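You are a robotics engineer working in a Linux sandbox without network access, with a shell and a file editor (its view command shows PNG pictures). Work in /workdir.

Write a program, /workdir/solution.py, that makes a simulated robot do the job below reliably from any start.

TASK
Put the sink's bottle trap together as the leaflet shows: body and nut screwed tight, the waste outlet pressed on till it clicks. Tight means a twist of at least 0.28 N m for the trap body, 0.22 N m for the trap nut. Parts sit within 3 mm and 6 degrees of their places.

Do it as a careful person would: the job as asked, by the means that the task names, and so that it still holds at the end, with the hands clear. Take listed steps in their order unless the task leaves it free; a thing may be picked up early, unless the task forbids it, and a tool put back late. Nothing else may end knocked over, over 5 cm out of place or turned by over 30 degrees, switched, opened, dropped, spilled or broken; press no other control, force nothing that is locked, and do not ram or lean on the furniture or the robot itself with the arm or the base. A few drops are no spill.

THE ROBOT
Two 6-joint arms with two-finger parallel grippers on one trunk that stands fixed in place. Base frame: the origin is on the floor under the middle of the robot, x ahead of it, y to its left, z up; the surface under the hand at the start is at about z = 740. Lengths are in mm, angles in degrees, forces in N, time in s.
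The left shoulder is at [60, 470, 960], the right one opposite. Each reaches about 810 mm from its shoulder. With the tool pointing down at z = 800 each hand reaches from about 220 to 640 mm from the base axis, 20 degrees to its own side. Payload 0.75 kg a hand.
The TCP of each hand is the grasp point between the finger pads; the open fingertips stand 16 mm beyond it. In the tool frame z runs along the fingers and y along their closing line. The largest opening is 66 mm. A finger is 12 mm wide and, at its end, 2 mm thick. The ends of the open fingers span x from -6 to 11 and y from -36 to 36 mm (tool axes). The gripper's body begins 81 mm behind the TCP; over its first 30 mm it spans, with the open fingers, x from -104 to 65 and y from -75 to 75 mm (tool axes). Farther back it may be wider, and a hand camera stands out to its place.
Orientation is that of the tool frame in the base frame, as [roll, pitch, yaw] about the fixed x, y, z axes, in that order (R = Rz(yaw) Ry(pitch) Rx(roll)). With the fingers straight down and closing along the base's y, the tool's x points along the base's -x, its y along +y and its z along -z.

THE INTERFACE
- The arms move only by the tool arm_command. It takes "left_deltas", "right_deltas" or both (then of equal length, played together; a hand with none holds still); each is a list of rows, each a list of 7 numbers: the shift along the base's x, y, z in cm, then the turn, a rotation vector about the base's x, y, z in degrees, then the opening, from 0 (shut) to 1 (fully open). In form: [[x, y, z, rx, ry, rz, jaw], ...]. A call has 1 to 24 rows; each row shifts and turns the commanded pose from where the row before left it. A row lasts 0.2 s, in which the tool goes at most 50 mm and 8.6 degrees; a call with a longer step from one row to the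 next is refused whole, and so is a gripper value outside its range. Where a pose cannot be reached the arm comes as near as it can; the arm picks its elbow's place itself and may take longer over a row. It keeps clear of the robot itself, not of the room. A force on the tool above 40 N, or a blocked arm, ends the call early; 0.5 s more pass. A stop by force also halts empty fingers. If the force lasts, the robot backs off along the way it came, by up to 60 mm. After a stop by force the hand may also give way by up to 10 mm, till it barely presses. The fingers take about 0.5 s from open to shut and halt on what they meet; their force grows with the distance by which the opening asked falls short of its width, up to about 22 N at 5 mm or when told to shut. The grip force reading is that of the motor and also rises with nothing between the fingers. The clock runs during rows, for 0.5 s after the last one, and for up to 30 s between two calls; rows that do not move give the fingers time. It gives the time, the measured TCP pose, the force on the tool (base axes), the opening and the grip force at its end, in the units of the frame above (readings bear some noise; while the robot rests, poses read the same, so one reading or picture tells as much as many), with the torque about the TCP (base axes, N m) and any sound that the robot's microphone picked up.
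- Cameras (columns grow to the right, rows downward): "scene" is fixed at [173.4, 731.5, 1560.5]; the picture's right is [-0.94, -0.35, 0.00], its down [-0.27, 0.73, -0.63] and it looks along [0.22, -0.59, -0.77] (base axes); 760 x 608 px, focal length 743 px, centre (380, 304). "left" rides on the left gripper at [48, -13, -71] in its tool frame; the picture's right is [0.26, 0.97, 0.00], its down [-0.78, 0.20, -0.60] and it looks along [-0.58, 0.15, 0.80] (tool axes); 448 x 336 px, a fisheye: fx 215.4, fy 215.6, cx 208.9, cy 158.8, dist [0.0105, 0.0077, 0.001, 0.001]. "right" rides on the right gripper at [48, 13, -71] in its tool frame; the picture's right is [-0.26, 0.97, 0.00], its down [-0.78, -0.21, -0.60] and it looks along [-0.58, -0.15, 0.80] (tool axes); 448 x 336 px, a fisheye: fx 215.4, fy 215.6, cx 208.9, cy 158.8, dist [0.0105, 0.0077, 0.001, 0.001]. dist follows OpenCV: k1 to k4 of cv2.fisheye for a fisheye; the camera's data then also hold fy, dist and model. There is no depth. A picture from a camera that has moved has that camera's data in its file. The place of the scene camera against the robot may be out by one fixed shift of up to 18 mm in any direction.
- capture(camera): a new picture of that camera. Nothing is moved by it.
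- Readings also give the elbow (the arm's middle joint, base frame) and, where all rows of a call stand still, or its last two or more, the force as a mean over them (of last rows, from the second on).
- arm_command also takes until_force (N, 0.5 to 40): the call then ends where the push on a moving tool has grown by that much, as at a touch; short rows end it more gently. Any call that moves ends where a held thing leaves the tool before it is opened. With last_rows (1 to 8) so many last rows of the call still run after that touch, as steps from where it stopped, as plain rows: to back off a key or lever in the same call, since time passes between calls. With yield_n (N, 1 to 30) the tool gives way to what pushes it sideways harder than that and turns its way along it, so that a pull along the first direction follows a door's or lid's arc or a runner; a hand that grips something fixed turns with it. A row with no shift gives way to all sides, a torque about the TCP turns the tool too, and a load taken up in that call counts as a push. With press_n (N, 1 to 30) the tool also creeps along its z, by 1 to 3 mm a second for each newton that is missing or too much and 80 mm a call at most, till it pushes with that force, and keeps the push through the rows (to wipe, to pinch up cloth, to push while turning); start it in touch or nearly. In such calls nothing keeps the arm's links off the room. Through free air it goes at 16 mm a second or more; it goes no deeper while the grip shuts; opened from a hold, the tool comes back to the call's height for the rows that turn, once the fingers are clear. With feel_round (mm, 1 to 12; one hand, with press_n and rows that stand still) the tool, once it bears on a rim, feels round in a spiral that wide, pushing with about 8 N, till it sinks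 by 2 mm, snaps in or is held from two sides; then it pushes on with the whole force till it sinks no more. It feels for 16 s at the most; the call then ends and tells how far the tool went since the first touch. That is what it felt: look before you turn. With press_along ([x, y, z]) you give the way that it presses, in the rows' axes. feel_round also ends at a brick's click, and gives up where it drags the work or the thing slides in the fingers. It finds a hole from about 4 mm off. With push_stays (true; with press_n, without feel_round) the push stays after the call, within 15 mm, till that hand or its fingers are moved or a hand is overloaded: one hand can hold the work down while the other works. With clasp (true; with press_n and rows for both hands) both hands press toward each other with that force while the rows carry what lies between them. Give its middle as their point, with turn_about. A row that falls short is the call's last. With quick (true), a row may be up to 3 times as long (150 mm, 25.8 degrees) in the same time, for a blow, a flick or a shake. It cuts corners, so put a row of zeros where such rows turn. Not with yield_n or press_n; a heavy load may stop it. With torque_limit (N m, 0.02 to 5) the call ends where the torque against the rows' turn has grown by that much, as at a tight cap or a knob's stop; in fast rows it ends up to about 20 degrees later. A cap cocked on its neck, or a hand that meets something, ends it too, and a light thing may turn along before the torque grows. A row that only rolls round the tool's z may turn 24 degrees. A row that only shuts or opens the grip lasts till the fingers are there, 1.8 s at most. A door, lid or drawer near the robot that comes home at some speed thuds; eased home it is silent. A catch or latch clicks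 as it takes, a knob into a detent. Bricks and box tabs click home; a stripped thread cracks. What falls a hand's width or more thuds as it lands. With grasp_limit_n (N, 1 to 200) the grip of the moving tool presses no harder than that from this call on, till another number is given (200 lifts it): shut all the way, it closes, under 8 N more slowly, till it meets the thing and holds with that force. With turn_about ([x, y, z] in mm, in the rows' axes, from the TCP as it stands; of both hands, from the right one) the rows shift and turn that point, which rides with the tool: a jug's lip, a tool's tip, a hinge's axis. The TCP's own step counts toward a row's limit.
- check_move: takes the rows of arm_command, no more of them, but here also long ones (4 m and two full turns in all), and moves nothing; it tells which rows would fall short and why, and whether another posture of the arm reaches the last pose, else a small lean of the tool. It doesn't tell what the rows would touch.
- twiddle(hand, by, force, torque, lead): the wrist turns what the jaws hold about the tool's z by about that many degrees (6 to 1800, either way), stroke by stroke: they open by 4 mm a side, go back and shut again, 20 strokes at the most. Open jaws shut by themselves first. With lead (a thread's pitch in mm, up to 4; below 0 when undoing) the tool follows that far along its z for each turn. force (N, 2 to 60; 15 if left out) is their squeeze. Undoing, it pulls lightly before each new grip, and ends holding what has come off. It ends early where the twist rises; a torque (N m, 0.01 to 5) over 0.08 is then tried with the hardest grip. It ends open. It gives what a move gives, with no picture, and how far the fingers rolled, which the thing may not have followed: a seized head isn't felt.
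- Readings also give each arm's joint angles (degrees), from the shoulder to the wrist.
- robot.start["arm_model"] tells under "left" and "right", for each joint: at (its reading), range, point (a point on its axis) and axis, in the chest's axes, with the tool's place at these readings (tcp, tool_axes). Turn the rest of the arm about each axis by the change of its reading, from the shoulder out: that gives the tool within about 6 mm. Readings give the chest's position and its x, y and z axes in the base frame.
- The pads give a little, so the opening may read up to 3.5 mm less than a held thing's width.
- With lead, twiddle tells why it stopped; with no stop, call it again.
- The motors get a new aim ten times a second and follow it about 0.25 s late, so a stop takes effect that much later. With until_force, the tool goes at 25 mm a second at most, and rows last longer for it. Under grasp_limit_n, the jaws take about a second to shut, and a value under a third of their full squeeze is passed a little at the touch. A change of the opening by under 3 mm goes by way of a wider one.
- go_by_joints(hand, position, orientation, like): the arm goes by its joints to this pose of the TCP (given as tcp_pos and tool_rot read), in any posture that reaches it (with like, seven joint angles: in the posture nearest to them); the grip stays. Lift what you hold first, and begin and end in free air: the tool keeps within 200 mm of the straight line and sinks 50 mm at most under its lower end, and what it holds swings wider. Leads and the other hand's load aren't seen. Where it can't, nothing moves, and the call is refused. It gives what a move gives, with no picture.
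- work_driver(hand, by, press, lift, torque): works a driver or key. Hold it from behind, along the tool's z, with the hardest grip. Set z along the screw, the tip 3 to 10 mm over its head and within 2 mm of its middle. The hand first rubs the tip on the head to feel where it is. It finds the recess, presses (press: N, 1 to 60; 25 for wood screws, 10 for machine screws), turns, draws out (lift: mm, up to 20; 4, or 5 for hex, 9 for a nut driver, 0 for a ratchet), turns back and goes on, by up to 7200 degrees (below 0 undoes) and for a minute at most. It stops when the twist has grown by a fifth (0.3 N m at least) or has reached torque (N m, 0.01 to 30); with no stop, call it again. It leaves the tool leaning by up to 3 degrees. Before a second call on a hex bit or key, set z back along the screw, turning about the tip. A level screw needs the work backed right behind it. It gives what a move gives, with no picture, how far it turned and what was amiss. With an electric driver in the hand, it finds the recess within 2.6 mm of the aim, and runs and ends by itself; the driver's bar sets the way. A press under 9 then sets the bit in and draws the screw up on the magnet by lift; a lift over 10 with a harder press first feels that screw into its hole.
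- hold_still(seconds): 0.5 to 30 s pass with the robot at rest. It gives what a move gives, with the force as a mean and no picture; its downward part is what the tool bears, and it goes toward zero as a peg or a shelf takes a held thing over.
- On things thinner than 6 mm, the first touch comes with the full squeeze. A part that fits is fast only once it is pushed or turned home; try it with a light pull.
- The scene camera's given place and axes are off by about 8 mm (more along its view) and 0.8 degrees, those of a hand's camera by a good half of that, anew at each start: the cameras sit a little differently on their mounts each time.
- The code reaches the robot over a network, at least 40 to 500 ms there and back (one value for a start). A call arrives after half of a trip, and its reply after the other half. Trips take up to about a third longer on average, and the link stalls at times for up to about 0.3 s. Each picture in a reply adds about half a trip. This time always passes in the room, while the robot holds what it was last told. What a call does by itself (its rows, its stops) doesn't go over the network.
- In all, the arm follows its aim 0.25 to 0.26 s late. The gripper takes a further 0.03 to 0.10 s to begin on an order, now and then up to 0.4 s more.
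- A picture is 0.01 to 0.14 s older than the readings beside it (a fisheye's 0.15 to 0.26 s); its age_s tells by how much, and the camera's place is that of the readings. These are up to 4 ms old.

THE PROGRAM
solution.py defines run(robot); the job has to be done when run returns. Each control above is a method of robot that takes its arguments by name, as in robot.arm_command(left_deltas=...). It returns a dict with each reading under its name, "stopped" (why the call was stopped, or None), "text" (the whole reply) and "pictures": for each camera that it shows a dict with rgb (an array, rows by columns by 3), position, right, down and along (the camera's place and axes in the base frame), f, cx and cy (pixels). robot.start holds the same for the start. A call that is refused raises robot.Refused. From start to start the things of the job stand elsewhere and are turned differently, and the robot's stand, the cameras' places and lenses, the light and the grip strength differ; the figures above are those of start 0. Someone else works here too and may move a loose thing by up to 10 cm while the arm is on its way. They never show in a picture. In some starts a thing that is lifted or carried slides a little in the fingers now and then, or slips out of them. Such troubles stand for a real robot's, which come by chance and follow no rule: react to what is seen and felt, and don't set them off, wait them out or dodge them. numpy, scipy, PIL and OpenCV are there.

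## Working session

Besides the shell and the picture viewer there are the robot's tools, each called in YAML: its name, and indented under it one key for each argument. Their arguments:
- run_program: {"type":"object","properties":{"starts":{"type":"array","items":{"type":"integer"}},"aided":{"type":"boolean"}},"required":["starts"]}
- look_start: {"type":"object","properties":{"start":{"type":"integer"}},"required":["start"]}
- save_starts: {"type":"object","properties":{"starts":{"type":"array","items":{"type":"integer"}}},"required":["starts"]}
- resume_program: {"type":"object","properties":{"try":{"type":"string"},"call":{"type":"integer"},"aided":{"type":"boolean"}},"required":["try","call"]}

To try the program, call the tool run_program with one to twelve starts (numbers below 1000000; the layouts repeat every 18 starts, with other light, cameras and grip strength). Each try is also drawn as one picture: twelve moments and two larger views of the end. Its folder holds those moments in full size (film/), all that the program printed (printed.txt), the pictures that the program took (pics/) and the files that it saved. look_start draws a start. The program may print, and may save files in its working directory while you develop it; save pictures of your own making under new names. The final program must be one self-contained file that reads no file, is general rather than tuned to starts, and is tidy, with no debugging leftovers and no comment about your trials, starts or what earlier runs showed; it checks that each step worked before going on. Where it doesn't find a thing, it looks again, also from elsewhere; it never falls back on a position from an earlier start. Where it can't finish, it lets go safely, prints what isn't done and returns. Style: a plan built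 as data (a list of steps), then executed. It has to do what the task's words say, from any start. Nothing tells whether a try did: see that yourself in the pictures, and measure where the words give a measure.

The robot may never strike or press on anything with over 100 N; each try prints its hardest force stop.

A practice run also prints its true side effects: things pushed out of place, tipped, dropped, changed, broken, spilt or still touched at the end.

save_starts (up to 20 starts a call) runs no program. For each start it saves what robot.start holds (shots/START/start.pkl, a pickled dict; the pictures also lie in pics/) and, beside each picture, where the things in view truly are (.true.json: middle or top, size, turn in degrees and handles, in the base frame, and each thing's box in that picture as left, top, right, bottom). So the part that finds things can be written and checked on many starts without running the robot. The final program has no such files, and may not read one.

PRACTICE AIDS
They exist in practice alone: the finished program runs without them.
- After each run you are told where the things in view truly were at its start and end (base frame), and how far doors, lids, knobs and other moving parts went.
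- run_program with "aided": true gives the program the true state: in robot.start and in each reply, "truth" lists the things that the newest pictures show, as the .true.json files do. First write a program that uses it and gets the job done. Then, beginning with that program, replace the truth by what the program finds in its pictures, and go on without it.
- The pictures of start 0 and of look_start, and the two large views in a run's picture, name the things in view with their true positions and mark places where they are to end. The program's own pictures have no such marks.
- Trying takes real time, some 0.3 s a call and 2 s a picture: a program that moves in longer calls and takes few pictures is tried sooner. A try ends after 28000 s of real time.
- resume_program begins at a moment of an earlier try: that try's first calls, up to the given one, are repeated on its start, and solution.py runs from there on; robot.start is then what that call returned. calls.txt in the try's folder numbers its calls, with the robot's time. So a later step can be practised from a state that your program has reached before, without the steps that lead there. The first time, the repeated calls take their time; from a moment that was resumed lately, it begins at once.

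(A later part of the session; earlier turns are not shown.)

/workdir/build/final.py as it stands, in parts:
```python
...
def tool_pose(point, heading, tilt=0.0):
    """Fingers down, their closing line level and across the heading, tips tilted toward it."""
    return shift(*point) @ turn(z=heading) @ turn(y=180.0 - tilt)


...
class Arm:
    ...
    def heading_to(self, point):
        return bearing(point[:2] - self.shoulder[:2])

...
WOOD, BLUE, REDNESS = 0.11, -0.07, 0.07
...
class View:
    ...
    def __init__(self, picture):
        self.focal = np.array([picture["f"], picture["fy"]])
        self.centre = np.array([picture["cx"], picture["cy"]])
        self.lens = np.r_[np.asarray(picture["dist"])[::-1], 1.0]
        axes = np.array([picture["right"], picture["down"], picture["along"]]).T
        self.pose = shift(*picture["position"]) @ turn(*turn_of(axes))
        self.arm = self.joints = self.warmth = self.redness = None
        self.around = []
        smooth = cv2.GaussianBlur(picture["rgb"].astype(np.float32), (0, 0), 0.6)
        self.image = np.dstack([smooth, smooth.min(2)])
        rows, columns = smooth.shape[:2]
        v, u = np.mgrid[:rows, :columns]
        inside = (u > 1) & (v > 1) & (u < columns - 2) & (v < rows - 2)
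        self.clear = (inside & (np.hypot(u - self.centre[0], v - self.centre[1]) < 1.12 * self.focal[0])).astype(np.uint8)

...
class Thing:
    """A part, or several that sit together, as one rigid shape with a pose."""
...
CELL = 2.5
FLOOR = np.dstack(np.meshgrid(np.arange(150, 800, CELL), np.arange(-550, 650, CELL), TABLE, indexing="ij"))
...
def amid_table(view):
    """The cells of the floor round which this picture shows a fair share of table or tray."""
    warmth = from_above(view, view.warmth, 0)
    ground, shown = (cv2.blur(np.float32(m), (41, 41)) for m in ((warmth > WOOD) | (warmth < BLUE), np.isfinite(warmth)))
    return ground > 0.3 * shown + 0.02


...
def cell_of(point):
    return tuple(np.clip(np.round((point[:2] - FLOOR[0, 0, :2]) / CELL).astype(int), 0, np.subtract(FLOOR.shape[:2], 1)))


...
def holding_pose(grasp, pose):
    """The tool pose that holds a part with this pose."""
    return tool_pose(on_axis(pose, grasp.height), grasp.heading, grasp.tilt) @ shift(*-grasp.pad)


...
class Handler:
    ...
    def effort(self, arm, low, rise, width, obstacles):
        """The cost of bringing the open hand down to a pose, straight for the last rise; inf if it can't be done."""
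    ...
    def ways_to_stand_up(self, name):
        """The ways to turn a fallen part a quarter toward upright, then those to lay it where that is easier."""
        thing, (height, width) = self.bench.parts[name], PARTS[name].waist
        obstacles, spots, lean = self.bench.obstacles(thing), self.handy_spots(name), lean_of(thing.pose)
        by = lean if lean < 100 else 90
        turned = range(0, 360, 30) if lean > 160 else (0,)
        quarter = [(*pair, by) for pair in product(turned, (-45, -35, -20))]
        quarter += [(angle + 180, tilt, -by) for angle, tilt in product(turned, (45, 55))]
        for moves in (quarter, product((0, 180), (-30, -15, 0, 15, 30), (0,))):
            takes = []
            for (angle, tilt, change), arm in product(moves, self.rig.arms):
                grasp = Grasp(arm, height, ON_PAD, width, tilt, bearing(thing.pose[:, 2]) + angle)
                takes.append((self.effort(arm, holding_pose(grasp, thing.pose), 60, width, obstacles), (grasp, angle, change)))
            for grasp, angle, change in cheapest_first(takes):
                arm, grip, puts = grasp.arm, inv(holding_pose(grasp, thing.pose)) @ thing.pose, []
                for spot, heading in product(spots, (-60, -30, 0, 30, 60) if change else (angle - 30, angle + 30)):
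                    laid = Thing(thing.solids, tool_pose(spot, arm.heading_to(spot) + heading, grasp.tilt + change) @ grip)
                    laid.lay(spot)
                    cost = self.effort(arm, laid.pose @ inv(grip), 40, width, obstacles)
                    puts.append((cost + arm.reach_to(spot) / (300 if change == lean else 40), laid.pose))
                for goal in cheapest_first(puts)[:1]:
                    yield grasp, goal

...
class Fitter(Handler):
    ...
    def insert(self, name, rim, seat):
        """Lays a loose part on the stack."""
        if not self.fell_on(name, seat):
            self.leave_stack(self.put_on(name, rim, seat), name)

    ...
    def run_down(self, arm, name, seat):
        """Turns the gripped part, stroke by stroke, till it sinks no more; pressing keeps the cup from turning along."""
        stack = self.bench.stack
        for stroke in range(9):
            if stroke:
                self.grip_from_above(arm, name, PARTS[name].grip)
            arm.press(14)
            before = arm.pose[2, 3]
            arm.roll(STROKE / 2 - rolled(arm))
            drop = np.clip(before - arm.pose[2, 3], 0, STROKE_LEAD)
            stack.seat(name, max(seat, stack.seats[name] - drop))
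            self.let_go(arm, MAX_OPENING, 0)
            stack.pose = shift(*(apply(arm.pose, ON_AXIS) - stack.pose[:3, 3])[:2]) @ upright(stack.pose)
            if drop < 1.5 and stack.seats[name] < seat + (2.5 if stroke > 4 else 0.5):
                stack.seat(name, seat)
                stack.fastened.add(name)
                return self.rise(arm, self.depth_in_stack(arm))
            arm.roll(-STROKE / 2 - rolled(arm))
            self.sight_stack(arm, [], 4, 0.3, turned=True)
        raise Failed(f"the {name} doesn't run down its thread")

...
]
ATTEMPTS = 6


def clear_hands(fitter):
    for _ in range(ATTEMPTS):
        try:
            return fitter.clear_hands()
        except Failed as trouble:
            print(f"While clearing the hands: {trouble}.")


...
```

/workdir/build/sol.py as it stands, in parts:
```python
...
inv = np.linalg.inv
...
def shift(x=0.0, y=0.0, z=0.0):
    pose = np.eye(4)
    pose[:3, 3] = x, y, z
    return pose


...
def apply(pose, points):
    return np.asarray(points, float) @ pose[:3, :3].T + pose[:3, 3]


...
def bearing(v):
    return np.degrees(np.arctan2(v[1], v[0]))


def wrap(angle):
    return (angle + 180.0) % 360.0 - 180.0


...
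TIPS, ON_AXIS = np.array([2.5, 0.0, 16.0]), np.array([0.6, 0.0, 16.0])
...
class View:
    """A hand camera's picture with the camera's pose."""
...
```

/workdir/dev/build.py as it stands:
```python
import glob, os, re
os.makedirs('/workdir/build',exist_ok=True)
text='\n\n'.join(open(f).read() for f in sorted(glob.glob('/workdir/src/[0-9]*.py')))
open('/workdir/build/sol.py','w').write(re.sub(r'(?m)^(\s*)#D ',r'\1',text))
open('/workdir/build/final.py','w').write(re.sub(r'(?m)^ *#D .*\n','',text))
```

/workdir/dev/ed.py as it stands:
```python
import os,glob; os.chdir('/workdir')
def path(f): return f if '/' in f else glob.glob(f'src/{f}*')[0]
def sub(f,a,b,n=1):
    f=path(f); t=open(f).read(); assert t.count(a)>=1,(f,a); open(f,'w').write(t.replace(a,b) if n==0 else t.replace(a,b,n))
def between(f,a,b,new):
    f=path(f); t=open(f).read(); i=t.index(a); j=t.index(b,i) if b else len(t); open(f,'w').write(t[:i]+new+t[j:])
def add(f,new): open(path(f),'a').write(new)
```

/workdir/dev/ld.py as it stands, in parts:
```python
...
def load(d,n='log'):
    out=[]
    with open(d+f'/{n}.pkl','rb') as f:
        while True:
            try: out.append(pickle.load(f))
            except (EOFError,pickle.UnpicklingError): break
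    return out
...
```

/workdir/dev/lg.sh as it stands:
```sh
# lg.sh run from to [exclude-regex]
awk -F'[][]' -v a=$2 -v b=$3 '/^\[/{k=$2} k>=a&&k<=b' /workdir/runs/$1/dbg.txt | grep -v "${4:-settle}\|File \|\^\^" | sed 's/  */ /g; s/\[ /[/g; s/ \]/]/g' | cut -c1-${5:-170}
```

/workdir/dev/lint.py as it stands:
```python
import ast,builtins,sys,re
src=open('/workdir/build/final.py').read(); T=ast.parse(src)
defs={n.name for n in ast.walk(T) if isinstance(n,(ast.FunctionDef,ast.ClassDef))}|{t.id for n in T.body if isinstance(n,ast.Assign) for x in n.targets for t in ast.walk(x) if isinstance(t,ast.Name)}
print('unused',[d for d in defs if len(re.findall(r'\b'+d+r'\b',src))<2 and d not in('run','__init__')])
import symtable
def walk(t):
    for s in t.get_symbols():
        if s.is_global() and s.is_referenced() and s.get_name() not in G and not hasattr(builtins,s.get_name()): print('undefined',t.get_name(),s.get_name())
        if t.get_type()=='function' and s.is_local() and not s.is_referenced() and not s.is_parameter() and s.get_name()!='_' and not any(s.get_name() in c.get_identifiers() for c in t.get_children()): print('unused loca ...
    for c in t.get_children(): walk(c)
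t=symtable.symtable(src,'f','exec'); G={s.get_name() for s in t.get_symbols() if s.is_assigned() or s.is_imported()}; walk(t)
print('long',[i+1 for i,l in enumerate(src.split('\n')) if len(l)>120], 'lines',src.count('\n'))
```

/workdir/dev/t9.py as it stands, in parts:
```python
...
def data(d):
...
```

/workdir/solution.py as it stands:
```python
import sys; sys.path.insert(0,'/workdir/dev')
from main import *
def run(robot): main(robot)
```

```bash
cd /workdir && cat > /tmp/e.py <<'E'
import sys; sys.path.insert(0,'/workdir/dev')
from ed import *
sub('40','''(inside & (np.hypot(u - self.centre[0], v - self.centre[1]) < 1.12 * self.focal[0])).astype(np.uint8)''',
 '''np.uint8(inside & (np.hypot(u - self.centre[0], v - self.centre[1]) < 1.12 * self.focal[0]))''')
sub('45','''    ground, shown = (cv2.blur(np.float32(m), (41, 41)) for m in ((warmth > WOOD) | (warmth < BLUE), np.isfinite(warmth)))
''','''    ground, shown = (cv2.blur(np.float32(cells), (41, 41))
                     for cells in ((warmth > WOOD) | (warmth < BLUE), np.isfinite(warmth)))
''')
sub('55','''    return tuple(np.clip(np.round((point[:2] - FLOOR[0, 0, :2]) / CELL).astype(int), 0, np.subtract(FLOOR.shape[:2], 1)))
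''','''    cell = np.round((point[:2] - FLOOR[0, 0, :2]) / CELL).astype(int)
    return tuple(np.clip(cell, 0, np.subtract(FLOOR.shape[:2], 1)))
''')
sub('60','''                takes.append((self.effort(arm, holding_pose(grasp, thing.pose), 60, width, obstacles), (grasp, angle, change)))
''','''                cost = self.effort(arm, holding_pose(grasp, thing.pose), 60, width, obstacles)
                takes.append((cost, (grasp, angle, change)))
''')
sub('60','''                    laid = Thing(thing.solids, tool_pose(spot, arm.heading_to(spot) + heading, grasp.tilt + change) @ grip)
''','''                    tool = tool_pose(spot, arm.heading_to(spot) + heading, grasp.tilt + change)
                    laid = Thing(thing.solids, tool @ grip)
''')
sub('70','''Turns the gripped part, stroke by stroke, till it sinks no more; pressing keeps the cup from turning along.''','''Turns the gripped part, stroke by stroke, till it sinks no more; pressing keeps the cup from turning.''')
sub('90','''ATTEMPTS = 6
''','''ATTEMPTS = 6
# Pictures that show too little can also leave a computation without data.
TROUBLES = (Failed, ValueError, IndexError, cv2.error)
''')
sub('90','except Failed as trouble','except TROUBLES as trouble',0)
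E
python3 /tmp/e.py && python3 dev/build.py && python3 dev/lint.py | tail -1; grep -n "#D\|say(\|open(\|pickle\|truth" build/final.py | head; grep -n "#" build/final.py | cut -c1-130 | head -40; cp build/final.py solution.py; python3 -c "import solution"; rm -rf src_025; cp -r src src_025; df -h /workdir | tail -1; cat runs/024_start109/printed.txt | head -5; head -5 runs/024_start109/calls.txt | cut -c1-250
```

```text
long [] lines 1951
19:# ---------------------------------------------------------------- geometry
104:# ---------------------------------------------------------------- the arms
349:# ---------------------------------------------------------------- shapes of the parts
462:# grip: height of the fingertips on the part; width: its width there; waist: the same two for turning it over;
463:# ahead: how far beyond the stack it is held for the camera to see past it;
464:# ring: inner and outer radius, height and stuff of the ring by which it is spotted;
465:# falls: lean and spin of each way in which it can lie.
480:# ---------------------------------------------------------------- pictures
482:# Straight edges of a finger: two ends (y from the pad), the way out of the finger, sample count.
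492:# Corners of the convex pieces of a finger.
746:# ---------------------------------------------------------------- finding the parts
888:# ---------------------------------------------------------------- the robot
890:# Boxes round the gripper in the tool frame: rail, fisheye camera, its stalk, camera housing, its bracket, wrist.
953:# ---------------------------------------------------------------- what stands on the table
1117:# ---------------------------------------------------------------- looking, picking up and carrying
1119:# Tool poses (x, y, z, heading, tilt) from which the left hand's camera covers its share of the table.
1126:# height: where on the part's axis it is held; pad: the point of the tool that goes there; width: the part's there.
1500:# ---------------------------------------------------------------- putting the trap together
1901:# ---------------------------------------------------------------- the plan
1903:# Heights are those of the part's foot over the cup's: where it meets the rim, rests at first and sits in the end.
1919:# Pictures that show too little can also leave a computation without data.
/dev/vda        252G  5.0G   77G   7% /
1 3.8 s arm_command
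2 4.6 s go_by_joints
3 8.8 s arm_command
4 8.8 s capture
5 11.1 s arm_command
```

run_program:
  starts: [204,205,206,207,208,209,210,211,212,213,214,215]
  aided: false

```text
start 204: the program ran to its end; ended at 1038 s after 584 calls; force stops 0; side effects: none; picture: runs/025_start204/film.png
truly, at the start (base frame, mm): trap cup middle [317.0, -11.0, 773.0], turned 124.0 degrees; black trap seal middle [391.0, 270.0, 754.0], turned -96.0 degrees; inlet pipe middle [436.0, 31.0, 790.0], turned -102.0 degrees; red washer middle [310.0, 71.0, 744.0], turned -147.0 degrees; waste sieve middle [382.0, -234.0, 762.0], turned -43.0 degrees; trap body middle [548.0, 177.0, 786.0], turned 30.0 degrees; trap nut middle [627.0, -141.0, 752.0], turned -23.0 degrees; waste outlet middle [567.0, -324.0, 761.0], turned 58.0 degrees; blue tray middle [458.0, -175.0, 746.0], turned -90.0 degrees; blue tray middle [452.0, 228.0, 746.0], turned -96.0 degrees
truly, at the end (base frame, mm): trap cup middle [367.0, -31.0, 773.0], turned 90.0 degrees; black trap seal middle [367.0, -31.0, 794.0], turned -54.0 degrees; inlet pipe middle [367.0, -31.0, 886.0], turned -80.0 degrees; waste sieve middle [367.0, -30.0, 959.0], turned -73.0 degrees; trap body middle [377.0, -42.0, 838.0], turned -48.0 degrees; trap nut middle [367.0, -31.0, 881.0], turned 27.0 degrees; waste outlet middle [367.0, -31.0, 941.0], turned 97.0 degrees; blue tray middle [452.0, 228.0, 746.0], turned -96.0 degrees; blue tray middle [458.0, -175.0, 746.0], turned -90.0 degrees
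The bottle trap is put together.

start 205: the program ran to its end; ended at 1011 s after 547 calls; force stops 0; side effects: none; picture: runs/025_start205/film.png
truly, at the start (base frame, mm): trap cup middle [296.0, 178.0, 773.0], turned 90.0 degrees; black trap seal middle [260.0, 400.0, 754.0], turned -83.0 degrees; inlet pipe middle [455.0, 187.0, 790.0], turned 140.0 degrees; red washer middle [318.0, 321.0, 748.0], turned -104.0 degrees; waste sieve middle [405.0, 115.0, 758.0], turned 129.0 degrees; trap body middle [359.0, 500.0, 782.0], turned -135.0 degrees; trap nut middle [527.0, 24.0, 752.0], turned 100.0 degrees; waste outlet middle [444.0, -146.0, 761.0], turned 6.0 degrees; blue tray middle [358.0, -25.0, 746.0], turned -90.0 degrees; blue tray middle [329.0, 373.0, 746.0], turned -83.0 degrees; bottle trap leaflet middle [661.0, 312.0, 873.0], turned -106.0 degrees
truly, at the end (base frame, mm): trap cup middle [353.0, 1.0, 777.0], turned -30.0 degrees; black trap seal middle [353.0, 1.0, 798.0], turned -174.0 degrees; inlet pipe middle [353.0, 1.0, 890.0], turned -125.0 degrees; waste sieve middle [353.0, 1.0, 963.0], turned 148.0 degrees; trap body middle [358.0, 15.0, 842.0], turned 69.0 degrees; trap nut middle [353.0, 1.0, 885.0], turned 161.0 degrees; waste outlet middle [353.0, 1.0, 945.0], turned -8.0 degrees; blue tray middle [329.0, 373.0, 746.0], turned -83.0 degrees; bottle trap leaflet middle [661.0, 312.0, 873.0], turned -106.0 degrees; blue tray middle [359.0, -25.0, 746.0], turned -90.0 degrees
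The bottle trap is put together.

start 206: the program ran to its end; ended at 1073 s after 848 calls; force stops 0; side effects: none; picture: runs/025_start206/film.png
truly, at the start (base frame, mm): trap cup middle [463.0, 209.0, 773.0], turned -28.0 degrees; black trap seal middle [266.0, 413.0, 754.0], turned -94.0 degrees; inlet pipe middle [372.0, 234.0, 790.0], turned -29.0 degrees; red washer middle [405.0, 107.0, 744.0], turned 162.0 degrees; waste sieve middle [345.0, -8.0, 762.0], turned -29.0 degrees; trap body middle [376.0, 320.0, 786.0], turned 173.0 degrees; trap nut middle [310.0, 87.0, 752.0], turned 108.0 degrees; waste outlet middle [506.0, -116.0, 761.0], turned -4.0 degrees; blue tray middle [358.0, -25.0, 746.0], turned -90.0 degrees; blue tray middle [329.0, 374.0, 746.0], turned -94.0 degrees; bottle trap leaflet middle [646.0, 311.0, 873.0], turned -92.0 degrees
truly, at the end (base frame, mm): trap cup middle [485.0, 201.0, 769.0], turned -92.0 degrees; black trap seal middle [266.0, 413.0, 754.0], turned -94.0 degrees; inlet pipe middle [372.0, 234.0, 790.0], turned -29.0 degrees; red washer middle [405.0, 107.0, 744.0], turned 162.0 degrees; waste sieve middle [345.0, -8.0, 762.0], turned -29.0 degrees; trap body middle [376.0, 320.0, 786.0], turned 173.0 degrees; trap nut middle [310.0, 87.0, 752.0], turned 108.0 degrees; waste outlet middle [506.0, -116.0, 761.0], turned -4.0 degrees; blue tray middle [329.0, 374.0, 746.0], turned -94.0 degrees; bottle trap leaflet middle [647.0, 311.0, 873.0], turned -92.0 degrees; blue tray middle [358.0, -25.0, 746.0], turned -90.0 degrees
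While trying to stand the cup ready: the left arm stopped short: stopped in row 10 (left hand): the held thing left the tool; the commanded pose is now the measured one.
While trying to stand the cup ready: the cup could not be picked up.
While trying to stand the cup ready: the cup could not be picked up.
While trying to stand the cup ready: the cup could not be picked up.
While trying to stand the cup ready: the cup could not be picked up.
While trying to stand the cup ready: the left arm stopped short: stopped in row 2 (left hand): the held thing left the tool; the commanded pose is now the measured one.
Not done: stand the cup ready; lay the seal on the cup; screw the body on; tighten the body; put the pipe in; slide the washer down the pipe; screw the nut on; tighten the nut; press the outlet on; put the sieve in.

start 207: the program ran to its end; ended at 1160 s after 586 calls; force stops 0; side effects: none; picture: runs/025_start207/film.png
truly, at the start (base frame, mm): trap cup middle [388.0, 147.0, 773.0], turned -169.0 degrees; black trap seal middle [341.0, 361.0, 754.0], turned -93.0 degrees; inlet pipe middle [612.0, -89.0, 790.0], turned -156.0 degrees; red washer middle [292.0, 211.0, 744.0], turned 61.0 degrees; waste sieve middle [423.0, -184.0, 758.0], turned -168.0 degrees; trap body middle [420.0, 255.0, 786.0], turned -20.0 degrees; trap nut middle [563.0, -208.0, 752.0], turned -85.0 degrees; waste outlet middle [579.0, 110.0, 761.0], turned -175.0 degrees; blue tray middle [458.0, -75.0, 746.0], turned -90.0 degrees; blue tray middle [404.0, 323.0, 746.0], turned -93.0 degrees
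truly, at the end (base frame, mm): trap cup middle [383.0, 47.0, 773.0], turned -60.0 degrees; black trap seal middle [383.0, 47.0, 794.0], turned 57.0 degrees; inlet pipe middle [383.0, 47.0, 886.0], turned -134.0 degrees; waste sieve middle [382.0, 47.0, 959.0], turned 163.0 degrees; trap body middle [388.0, 61.0, 838.0], turned 69.0 degrees; trap nut middle [383.0, 47.0, 881.0], turned -114.0 degrees; waste outlet middle [383.0, 47.0, 941.0], turned 168.0 degrees; blue tray middle [404.0, 323.0, 746.0], turned -93.0 degrees; blue tray middle [458.0, -75.0, 746.0], turned -90.0 degrees
While trying to tighten the nut: the right arm stopped short: out of reach.
The bottle trap is put together.

start 208: the program ran to its end; ended at 1188 s after 617 calls; force stops 0; side effects: none; picture: runs/025_start208/film.png
truly, at the start (base frame, mm): trap cup middle [523.0, 5.0, 773.0], turned 81.0 degrees; black trap seal middle [337.0, 316.0, 754.0], turned -88.0 degrees; inlet pipe middle [302.0, 27.0, 790.0], turned 137.0 degrees; red washer middle [516.0, 146.0, 744.0], turned -91.0 degrees; waste sieve middle [389.0, 28.0, 758.0], turned -137.0 degrees; trap body middle [443.0, 346.0, 786.0], turned 2.0 degrees; trap nut middle [357.0, 109.0, 752.0], turned -123.0 degrees; waste outlet middle [570.0, -106.0, 761.0], turned 43.0 degrees; blue tray middle [347.0, -145.0, 746.0], turned -96.0 degrees; blue tray middle [403.0, 283.0, 746.0], turned -88.0 degrees; bottle trap leaflet middle [717.0, 203.0, 873.0], turned -88.0 degrees
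truly, at the end (base frame, mm): trap cup middle [440.0, -146.0, 777.0], turned 103.0 degrees; black trap seal middle [441.0, -146.0, 798.0], turned 91.0 degrees; inlet pipe middle [440.0, -146.0, 890.0], turned 108.0 degrees; waste sieve middle [440.0, -145.0, 963.0], turned -154.0 degrees; trap body middle [450.0, -157.0, 842.0], turned -49.0 degrees; trap nut middle [440.0, -146.0, 885.0], turned -167.0 degrees; waste outlet middle [440.0, -146.0, 945.0], turned 17.0 degrees; blue tray middle [403.0, 283.0, 746.0], turned -88.0 degrees; blue tray middle [349.0, -146.0, 746.0], turned -95.0 degrees
The bottle trap is put together.

start 209: the program ran to its end; ended at 896 s after 546 calls; force stops 0; side effects: trap cup on the floor; trap seal on the floor; trap body on the floor; trap pipe on the floor; trap washer on the floor; trap nut on the floor; picture: runs/025_start209/film.png
truly, at the start (base frame, mm): trap cup middle [595.0, 206.0, 773.0], turned -126.0 degrees; black trap seal middle [450.0, 434.0, 754.0], turned -94.0 degrees; inlet pipe middle [451.0, -58.0, 794.0], turned 131.0 degrees; red washer middle [428.0, 246.0, 744.0], turned 168.0 degrees; waste sieve middle [385.0, 132.0, 758.0], turned 103.0 degrees; trap body middle [600.0, 432.0, 786.0], turned -19.0 degrees; trap nut middle [461.0, -171.0, 752.0], turned 34.0 degrees; waste outlet middle [523.0, -51.0, 765.0], turned 91.0 degrees; blue tray middle [512.0, 395.0, 746.0], turned -94.0 degrees; blue tray middle [518.0, -22.0, 746.0], turned -90.0 degrees
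truly, at the end (base frame, mm): trap cup middle [490.0, -23.0, 30.0], turned 179.0 degrees; black trap seal middle [490.0, -44.0, 29.0], turned 179.0 degrees; inlet pipe middle [702.0, 543.0, 16.0], turned 61.0 degrees; waste sieve middle [385.0, 132.0, 758.0], turned 103.0 degrees; trap body middle [503.0, -88.0, 26.0], turned -1.0 degrees; trap nut middle [488.0, -131.0, 29.0], turned -1.0 degrees; waste outlet middle [526.0, -51.0, 765.0], turned 91.0 degrees; blue tray middle [512.0, 395.0, 746.0], turned -94.0 degrees
While trying to tighten the nut: the stack is not where it was.
While trying to tighten the nut: the stack is not where it was.
While trying to tighten the nut: the stack is not where it was.
While trying to tighten the nut: the stack is not where it was.
While trying to tighten the nut: the stack is not where it was.
While trying to tighten the nut: the stack is not where it was.
Not done: tighten the nut; press the outlet on; put the sieve in.

start 210: the program ran to its end; ended at 1038 s after 639 calls; force stops 0; side effects: none; picture: runs/025_start210/film.png
truly, at the start (base frame, mm): trap cup middle [512.0, 49.0, 773.0], turned 14.0 degrees; black trap seal middle [366.0, 317.0, 754.0], turned -96.0 degrees; inlet pipe middle [555.0, -107.0, 790.0], turned 172.0 degrees; red washer middle [304.0, 118.0, 744.0], turned -44.0 degrees; waste sieve middle [424.0, -79.0, 762.0], turned -180.0 degrees; trap body middle [401.0, 96.0, 782.0], turned 43.0 degrees; trap nut middle [283.0, 14.0, 752.0], turned 72.0 degrees; waste outlet middle [527.0, -283.0, 761.0], turned 81.0 degrees; blue tray middle [408.0, -125.0, 746.0], turned -90.0 degrees; blue tray middle [427.0, 275.0, 746.0], turned -96.0 degrees
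truly, at the end (base frame, mm): trap cup middle [360.0, -153.0, 777.0], turned -45.0 degrees; black trap seal middle [360.0, -153.0, 798.0], turned 27.0 degrees; inlet pipe middle [360.0, -153.0, 890.0], turned -172.0 degrees; waste sieve middle [360.0, -154.0, 963.0], turned -125.0 degrees; trap body middle [369.0, -164.0, 842.0], turned -51.0 degrees; trap nut middle [360.0, -153.0, 885.0], turned 52.0 degrees; waste outlet middle [360.0, -153.0, 945.0], turned 102.0 degrees; blue tray middle [427.0, 275.0, 746.0], turned -96.0 degrees; blue tray middle [408.0, -125.0, 746.0], turned -90.0 degrees
While trying to press the outlet on: the outlet is not in the fingers.
The bottle trap is put together.

start 211: the program ran to its end; ended at 786 s after 501 calls; force stops 0; side effects: none; picture: runs/025_start211/film.png
truly, at the start (base frame, mm): trap cup middle [396.0, 90.0, 773.0], turned 177.0 degrees; black trap seal middle [284.0, 345.0, 754.0], turned -88.0 degrees; inlet pipe middle [443.0, -189.0, 790.0], turned -138.0 degrees; red washer middle [234.0, 153.0, 744.0], turned 23.0 degrees; waste sieve middle [301.0, 43.0, 758.0], turned -135.0 degrees; trap body middle [400.0, 299.0, 786.0], turned 100.0 degrees; trap nut middle [475.0, 127.0, 752.0], turned -169.0 degrees; waste outlet middle [333.0, -204.0, 761.0], turned 87.0 degrees; blue tray middle [358.0, -75.0, 746.0], turned -90.0 degrees; blue tray middle [351.0, 312.0, 746.0], turned -88.0 degrees; bottle trap leaflet middle [654.0, 253.0, 873.0], turned -90.0 degrees
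truly, at the end (base frame, mm): trap cup middle [415.0, 64.0, 773.0], turned -178.0 degrees; black trap seal middle [415.0, 64.0, 794.0], turned -55.0 degrees; inlet pipe middle [414.0, 64.0, 886.0], turned -119.0 degrees; red washer middle [414.0, 64.0, 884.0], turned 148.0 degrees; waste sieve middle [301.0, 43.0, 758.0], turned -135.0 degrees; trap body middle [421.0, 77.0, 838.0], turned 63.0 degrees; trap nut middle [476.0, 121.0, 752.0], turned -167.0 degrees; waste outlet middle [333.0, -204.0, 761.0], turned 87.0 degrees; blue tray middle [351.0, 312.0, 746.0], turned -88.0 degrees; bottle trap leaflet middle [654.0, 253.0, 873.0], turned -90.0 degrees; blue tray middle [358.0, -75.0, 746.0], turned -90.0 degrees
While trying to screw the nut on: the left hand has no free way.
While trying to screw the nut on: the left hand has no free way.
While trying to screw the nut on: the left hand has no free way.
While trying to screw the nut on: the left hand has no free way.
While trying to screw the nut on: the left hand has no free way.
While trying to screw the nut on: the left hand has no free way.
Not done: screw the nut on; tighten the nut; press the outlet on; put the sieve in.

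start 212: the program ran to its end; ended at 885 s after 558 calls; force stops 0; side effects: none; picture: runs/025_start212/film.png
truly, at the start (base frame, mm): trap cup middle [312.0, 80.0, 773.0], turned 30.0 degrees; black trap seal middle [293.0, 343.0, 754.0], turned -86.0 degrees; inlet pipe middle [446.0, 127.0, 790.0], turned 86.0 degrees; red washer middle [300.0, 161.0, 744.0], turned 88.0 degrees; waste sieve middle [455.0, -226.0, 758.0], turned 112.0 degrees; trap body middle [356.0, 252.0, 786.0], turned -173.0 degrees; trap nut middle [509.0, -31.0, 752.0], turned 143.0 degrees; waste outlet middle [349.0, -243.0, 761.0], turned -165.0 degrees; blue tray middle [317.0, -68.0, 746.0], turned -88.0 degrees; blue tray middle [361.0, 313.0, 746.0], turned -86.0 degrees; bottle trap leaflet middle [671.0, 260.0, 873.0], turned -102.0 degrees
truly, at the end (base frame, mm): trap cup middle [374.0, 72.0, 773.0], turned -89.0 degrees; black trap seal middle [373.0, 72.0, 794.0], turned 159.0 degrees; inlet pipe middle [373.0, 73.0, 886.0], turned 47.0 degrees; waste sieve middle [373.0, 72.0, 959.0], turned 140.0 degrees; trap body middle [378.0, 86.0, 838.0], turned 71.0 degrees; trap nut middle [374.0, 72.0, 881.0], turned 153.0 degrees; waste outlet middle [373.0, 73.0, 941.0], turned -111.0 degrees; blue tray middle [360.0, 313.0, 746.0], turned -86.0 degrees; blue tray middle [317.0, -68.0, 746.0], turned -88.0 degrees; bottle trap leaflet middle [671.0, 260.0, 873.0], turned -102.0 degrees
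The bottle trap is put together.

start 213: the program ran to its end; ended at 1063 s after 652 calls; force stops 0; side effects: none; picture: runs/025_start213/film.png
truly, at the start (base frame, mm): trap cup middle [459.0, 3.0, 773.0], turned -41.0 degrees; black trap seal middle [307.0, 259.0, 754.0], turned -80.0 degrees; inlet pipe middle [357.0, -214.0, 794.0], turned 81.0 degrees; red washer middle [211.0, 15.0, 744.0], turned 88.0 degrees; waste sieve middle [392.0, -335.0, 758.0], turned -102.0 degrees; trap body middle [412.0, 267.0, 786.0], turned 38.0 degrees; trap nut middle [337.0, 41.0, 752.0], turned -98.0 degrees; waste outlet middle [527.0, -222.0, 761.0], turned 13.0 degrees; blue tray middle [358.0, -175.0, 746.0], turned -90.0 degrees; blue tray middle [377.0, 236.0, 746.0], turned -80.0 degrees; bottle trap leaflet middle [670.0, 129.0, 873.0], turned -88.0 degrees
truly, at the end (base frame, mm): trap cup middle [460.0, 71.0, 773.0], turned 2.0 degrees; black trap seal middle [459.0, 71.0, 794.0], turned 10.0 degrees; inlet pipe middle [459.0, 71.0, 886.0], turned 115.0 degrees; waste sieve middle [460.0, 71.0, 959.0], turned -40.0 degrees; trap body middle [465.0, 84.0, 838.0], turned 66.0 degrees; trap nut middle [460.0, 71.0, 881.0], turned -90.0 degrees; waste outlet middle [459.0, 71.0, 941.0], turned 67.0 degrees; blue tray middle [377.0, 236.0, 746.0], turned -80.0 degrees; blue tray middle [358.0, -175.0, 746.0], turned -90.0 degrees
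The bottle trap is put together.

start 214: the program ran to its end; ended at 820 s after 529 calls; force stops 0; side effects: none; picture: runs/025_start214/film.png
truly, at the start (base frame, mm): trap cup middle [327.0, 172.0, 773.0], turned -84.0 degrees; black trap seal middle [401.0, 371.0, 754.0], turned -94.0 degrees; inlet pipe middle [540.0, 78.0, 790.0], turned -17.0 degrees; red washer middle [337.0, 61.0, 744.0], turned -107.0 degrees; waste sieve middle [425.0, -60.0, 762.0], turned 112.0 degrees; trap body middle [455.0, 120.0, 782.0], turned -74.0 degrees; trap nut middle [462.0, -231.0, 752.0], turned -74.0 degrees; waste outlet middle [554.0, 152.0, 761.0], turned -100.0 degrees; blue tray middle [464.0, 332.0, 746.0], turned -94.0 degrees; blue tray middle [453.0, -78.0, 746.0], turned -91.0 degrees
truly, at the end (base frame, mm): trap cup middle [368.0, 183.0, 773.0], turned 79.0 degrees; black trap seal middle [368.0, 183.0, 794.0], turned 99.0 degrees; inlet pipe middle [368.0, 183.0, 886.0], turned -26.0 degrees; waste sieve middle [368.0, 183.0, 959.0], turned 124.0 degrees; trap body middle [372.0, 196.0, 838.0], turned 73.0 degrees; trap nut middle [368.0, 183.0, 881.0], turned -138.0 degrees; waste outlet middle [368.0, 183.0, 941.0], turned -110.0 degrees; blue tray middle [464.0, 332.0, 746.0], turned -94.0 degrees; blue tray middle [453.0, -78.0, 746.0], turned -91.0 degrees
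The bottle trap is put together.

start 215: the program ran to its end; ended at 1142 s after 558 calls; force stops 0; side effects: none; picture: runs/025_start215/film.png
truly, at the start (base frame, mm): trap cup middle [491.0, 200.0, 773.0], turned 139.0 degrees; black trap seal middle [356.0, 432.0, 754.0], turned -93.0 degrees; inlet pipe middle [575.0, -33.0, 790.0], turned 118.0 degrees; red washer middle [346.0, 241.0, 744.0], turned -63.0 degrees; waste sieve middle [291.0, 145.0, 758.0], turned 154.0 degrees; trap body middle [459.0, 446.0, 786.0], turned 86.0 degrees; trap nut middle [423.0, -189.0, 752.0], turned 116.0 degrees; waste outlet middle [397.0, 156.0, 761.0], turned -78.0 degrees; blue tray middle [408.0, -25.0, 746.0], turned -90.0 degrees; blue tray middle [419.0, 393.0, 746.0], turned -93.0 degrees; bottle trap leaflet middle [706.0, 287.0, 873.0], turned -102.0 degrees
truly, at the end (base frame, mm): trap cup middle [371.0, -9.0, 777.0], turned 39.0 degrees; black trap seal middle [371.0, -9.0, 798.0], turned 62.0 degrees; inlet pipe middle [371.0, -10.0, 890.0], turned 136.0 degrees; waste sieve middle [371.0, -10.0, 963.0], turned 151.0 degrees; trap body middle [380.0, -20.0, 842.0], turned -48.0 degrees; trap nut middle [371.0, -9.0, 885.0], turned 128.0 degrees; waste outlet middle [371.0, -10.0, 945.0], turned -92.0 degrees; blue tray middle [419.0, 393.0, 746.0], turned -93.0 degrees; bottle trap leaflet middle [706.0, 287.0, 873.0], turned -102.0 degrees
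The bottle trap is put together.
```

```bash
cd /workdir; ls runs/025_start209 runs/025_start209/film; ls runs/025_start209/pics | tail -150 | grep png | tr '\n' ' '; cat dev/tile.py
```

```text
runs/025_start209:
calls.txt
film
film.png
pics
printed.txt
solution.py

runs/025_start209/film:
00_0s.png
01_39s.png
02_65s.png
03_125s.png
04_163s.png
05_230s.png
06_285s.png
07_401s.png
08_496s.png
09_682s.png
10_799s.png
11_896s.png
113_left.png 119_left.png 127_left.png 131_left.png 135_left.png 151_left.png 158_left.png 163_right.png 168_right.png 176_right.png 178_right.png 180_right.png 194_right.png 205_right.png 220_right.png 236_right.png 247_right.png 250_right.png 252_right.png 255_right.png 265_left.png 267_left.png 298_right.png 301_right.png 303_right.png 309_right.png 311_right.png 316_right.png 328_right.png 332_left.png 334_left.png 342_left.png 344_left.png 348_left.png 361_left.png 366_right.png 368_right.png 377_right.png 379_right.png 383_right.png 386_right.png 394_right.png 396_right.png 398_right.png 400_right.png 413_right.png 426_right.png 437_right.png 451_right.png 453_right.png 455_right.png 458_right.png 472_left.png 474_left.png 497_right.png 507_right.png 510_right.png 513_right.png 516_right.png 525_right.png 528_right.png 531_right.png 535_right.png 544_right.png 547_right.png 550_right.png 553_right.png 563_right.png 566_right.png 569_right.png 572_right.png 581_right.png 584_right.png 587_right.png 590_right.png import cv2, numpy as np, sys
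def tile(ims, cols, scale=1.0, labels=None):
    ims=[cv2.resize(i,None,fx=scale,fy=scale,interpolation=cv2.INTER_AREA if scale<1 else cv2.INTER_CUBIC) for i in ims]
    h=max(i.shape[0] for i in ims); w=max(i.shape[1] for i in ims)
    rows=(len(ims)+cols-1)//cols
    out=np.zeros((rows*h,cols*w,3),np.uint8)
    for k,i in enumerate(ims):
        if i.ndim==2: i=cv2.cvtColor(i,cv2.COLOR_GRAY2BGR)
        out[(k//cols)*h:(k//cols)*h+i.shape[0],(k%cols)*w:(k%cols)*w+i.shape[1]]=i
        if labels: 
            cv2.putText(out,str(labels[k]),((k%cols)*w+3,(k//cols)*h+14),0,0.5,(0,0,0),3)
            cv2.putText(out,str(labels[k]),((k%cols)*w+3,(k//cols)*h+14),0,0.5,(0,255,255),1)
    return out
if __name__=='__main__':
    out,cols,scale=sys.argv[1],int(sys.argv[2]),float(sys.argv[3])
    fs=sys.argv[4:]
    cv2.imwrite(out,tile([cv2.imread(f) for f in fs],cols,scale,[f.replace('/pics','').replace('.png','')[-30:] for f in fs]))
```

View /workdir/runs/025_start209/film.png

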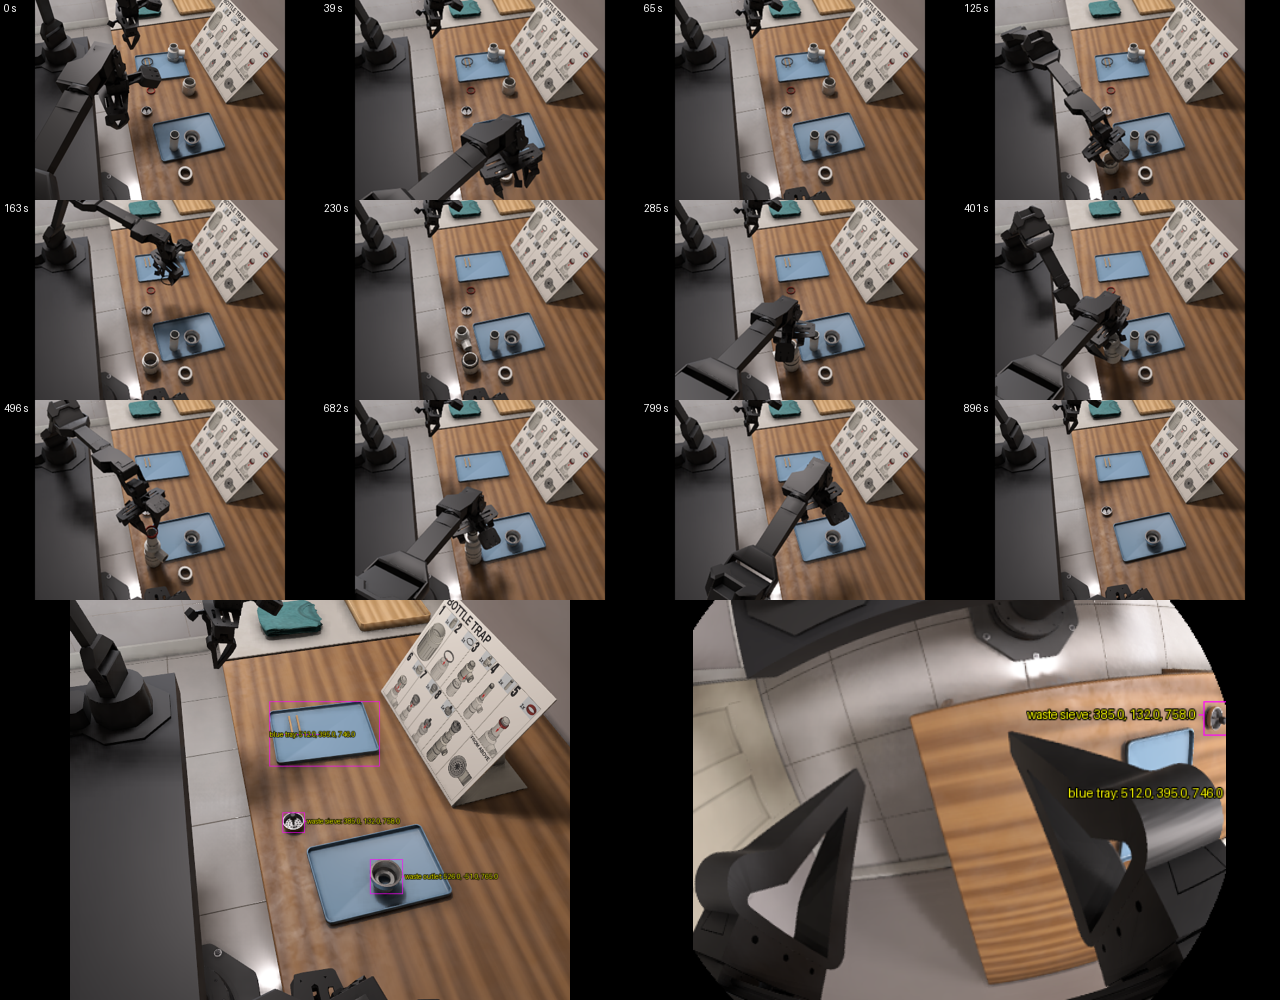

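```bash
cd /workdir && mkdir -p view && rm -f view/*; P=runs/025_start209/pics; python3 dev/tile.py view/a.png 4 0.8 $P/451_right.png $P/453_right.png $P/455_right.png $P/458_right.png $P/472_left.png $P/474_left.png $P/497_right.png $P/507_right.png; sed -n 425,475p runs/025_start209/calls.txt | tr '\n' ';' | cut -c1-1800; cat $P/497_right.json | head -c 600
```

```text
425 704.6 s arm_command;426 704.6 s capture;427 706.9 s arm_command;428 706.9 s capture;429 708.2 s arm_command;430 709.4 s arm_command;431 711.4 s arm_command;432 712.5 s arm_command;433 713.7 s arm_command;434 714.9 s arm_command;435 716.1 s arm_command;436 717.2 s arm_command;437 718.4 s arm_command;438 719.6 s arm_command;439 720.8 s arm_command;440 721.9 s arm_command;441 724.1 s arm_command;442 726.9 s arm_command;443 732.6 s arm_command;444 734.2 s arm_command;445 736.2 s arm_command;446 738.2 s arm_command;447 739.3 s arm_command;448 740.5 s arm_command;449 742.9 s arm_command;450 743.0 s capture;451 744.7 s arm_command;452 745.7 s arm_command;453 746.9 s arm_command;454 747.9 s arm_command;455 753.2 s arm_command;456 754.4 s arm_command;457 754.5 s check_move;458 758.3 s arm_command;459 758.3 s capture;460 758.5 s check_move;461 761.1 s arm_command;462 761.1 s capture;463 761.3 s check_move;464 763.8 s arm_command;465 763.9 s capture;466 770.1 s arm_command;467 771.3 s arm_command;468 771.3 s capture;469 773.2 s arm_command;470 774.2 s arm_command;471 775.3 s arm_command;472 776.3 s arm_command;473 777.3 s arm_command;474 781.7 s arm_command;475 781.7 s check_move;
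{"position": [378.1, -127.1, 1047.2], "right": [-0.9531, -0.3015, -0.0264], "down": [-0.2526, 0.7444, 0.6181], "along": [-0.1667, 0.5958, -0.7857], "f": 215.4, "cx": 208.9, "cy": 158.8, "fy": 215.6, "dist": [0.0105, 0.0077, 0.001, 0.001], "model": "fisheye", "age_s": 0.201}
```

View /workdir/view/a.png

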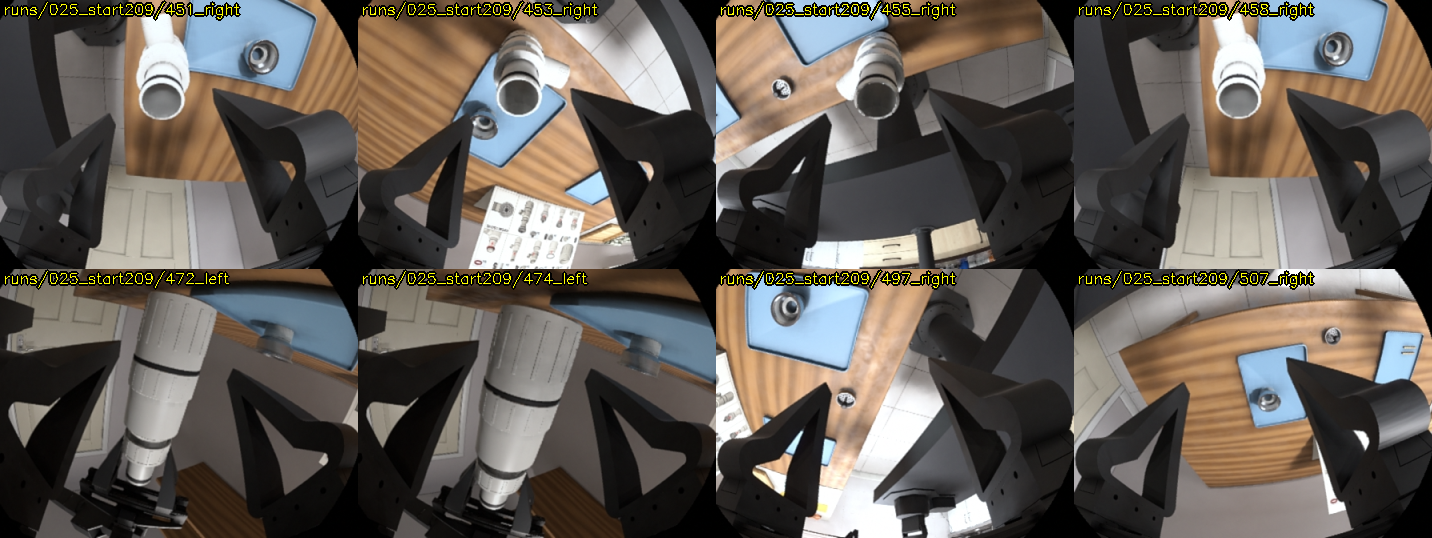

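```bash
cd /workdir/dev && cat > cp.py <<'E'
from hooks import *
import json,glob
def tool(f):
    j=json.load(open(f)); P=np.eye(4); P[:3,:3]=np.array([j['right'],j['down'],j['along']]).T; P[:3,3]=j['position']; return P
st=pickle.load(open('/workdir/runs/024_start137/start.pkl','rb'))
M={}
for s in ('left','right'):
    T=shift(*st[s+'_tcp_pos']); T[:3,:3]=Rotation.from_euler('xyz',st[s+'_tool_rot'],degrees=True).as_matrix(); M[s]=inv(T)@View(st['pictures'][s]).pose
for n in sys.argv[2:]:
    for f in glob.glob(f'/workdir/runs/{sys.argv[1]}/pics/{int(n):03d}_*.json'):
        T=tool(f)@inv(M[f.split('_')[-1][:-5]]); print(f[-14:],'tips',apply(T,TIPS),'z axis',np.degrees(T[:2,2]),'heading %.0f'%wrap(bearing(T[:,1])-90))
E
python3 cp.py 025_start209 247 250 252 255 298 451 453 455 458 472 474 497; cd ..; python3 - <<'E'
import cv2,numpy as np
a=[cv2.imread(f'/workdir/runs/025_start209/film/{n}.png') for n in ('04_163s','09_682s')]
print(a[0].shape)
h,w=a[0].shape[:2]
cv2.imwrite('/workdir/view/a.png',np.hstack([cv2.resize(x[int(h*.5):,int(w*.3):int(w*.8)],None,fx=1.6,fy=1.6,interpolation=cv2.INTER_CUBIC) for x in a]))
E
grep -h "site" runs/024_start137/dbg.txt; sh dev/lg.sh 024_start137 0 900 "xx" 150 | grep "twisted" | cut -c1-250
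```

```text
247_right.json tips [361.  -84.3 895.5] z axis [-0.  -0.2] heading -69
250_right.json tips [359.7 -89.  891. ] z axis [ 0.4 -0.4] heading 51
252_right.json tips [359.5 -91.6 894.6] z axis [-0.  -0.6] heading 171
255_right.json tips [362.6 -87.8 893.7] z axis [0.7 0.3] heading 131
298_right.json tips [361.7 -89.9 896.5] z axis [-0.3  0.1] heading 126
451_right.json tips [367.9 -74.4 950. ] z axis [ 0.1 -0.2] heading -69
453_right.json tips [367.4 -76.1 950.8] z axis [0.6 0.3] heading 51
455_right.json tips [369.7 -78.5 950.8] z axis [ 0.2 -0.2] heading 171
458_right.json tips [365.9 -74.4 951.9] z axis [ 0.6 -0.3] heading -74
/472_left.json tips [363.5 -18.4 808.4] z axis [ 29.7 -45.7] heading -58
/474_left.json tips [375.6 -39.7 795. ] z axis [ 29.6 -45.7] heading -58
497_right.json tips [365.6 -79.2 961.5] z axis [1.1 2. ] heading 122
(400, 640, 3)
[40] site [ 350. -110.  740.] cost 4.9 5.8 reach [648.3 462.4]
[246] twisted 0.50 body [367. -108.] z827 yaw-54 t1 | body [367. -108.] z827 yaw-54 t1 | cup [359. -96.] z771 yaw-158 t1
[539] twisted 0.35 nut [369. -94.] z901 yaw61 t0 | body [379. -105.] z828 yaw-50 t0 | cup [370. -94.] z772 yaw-153 t0
```

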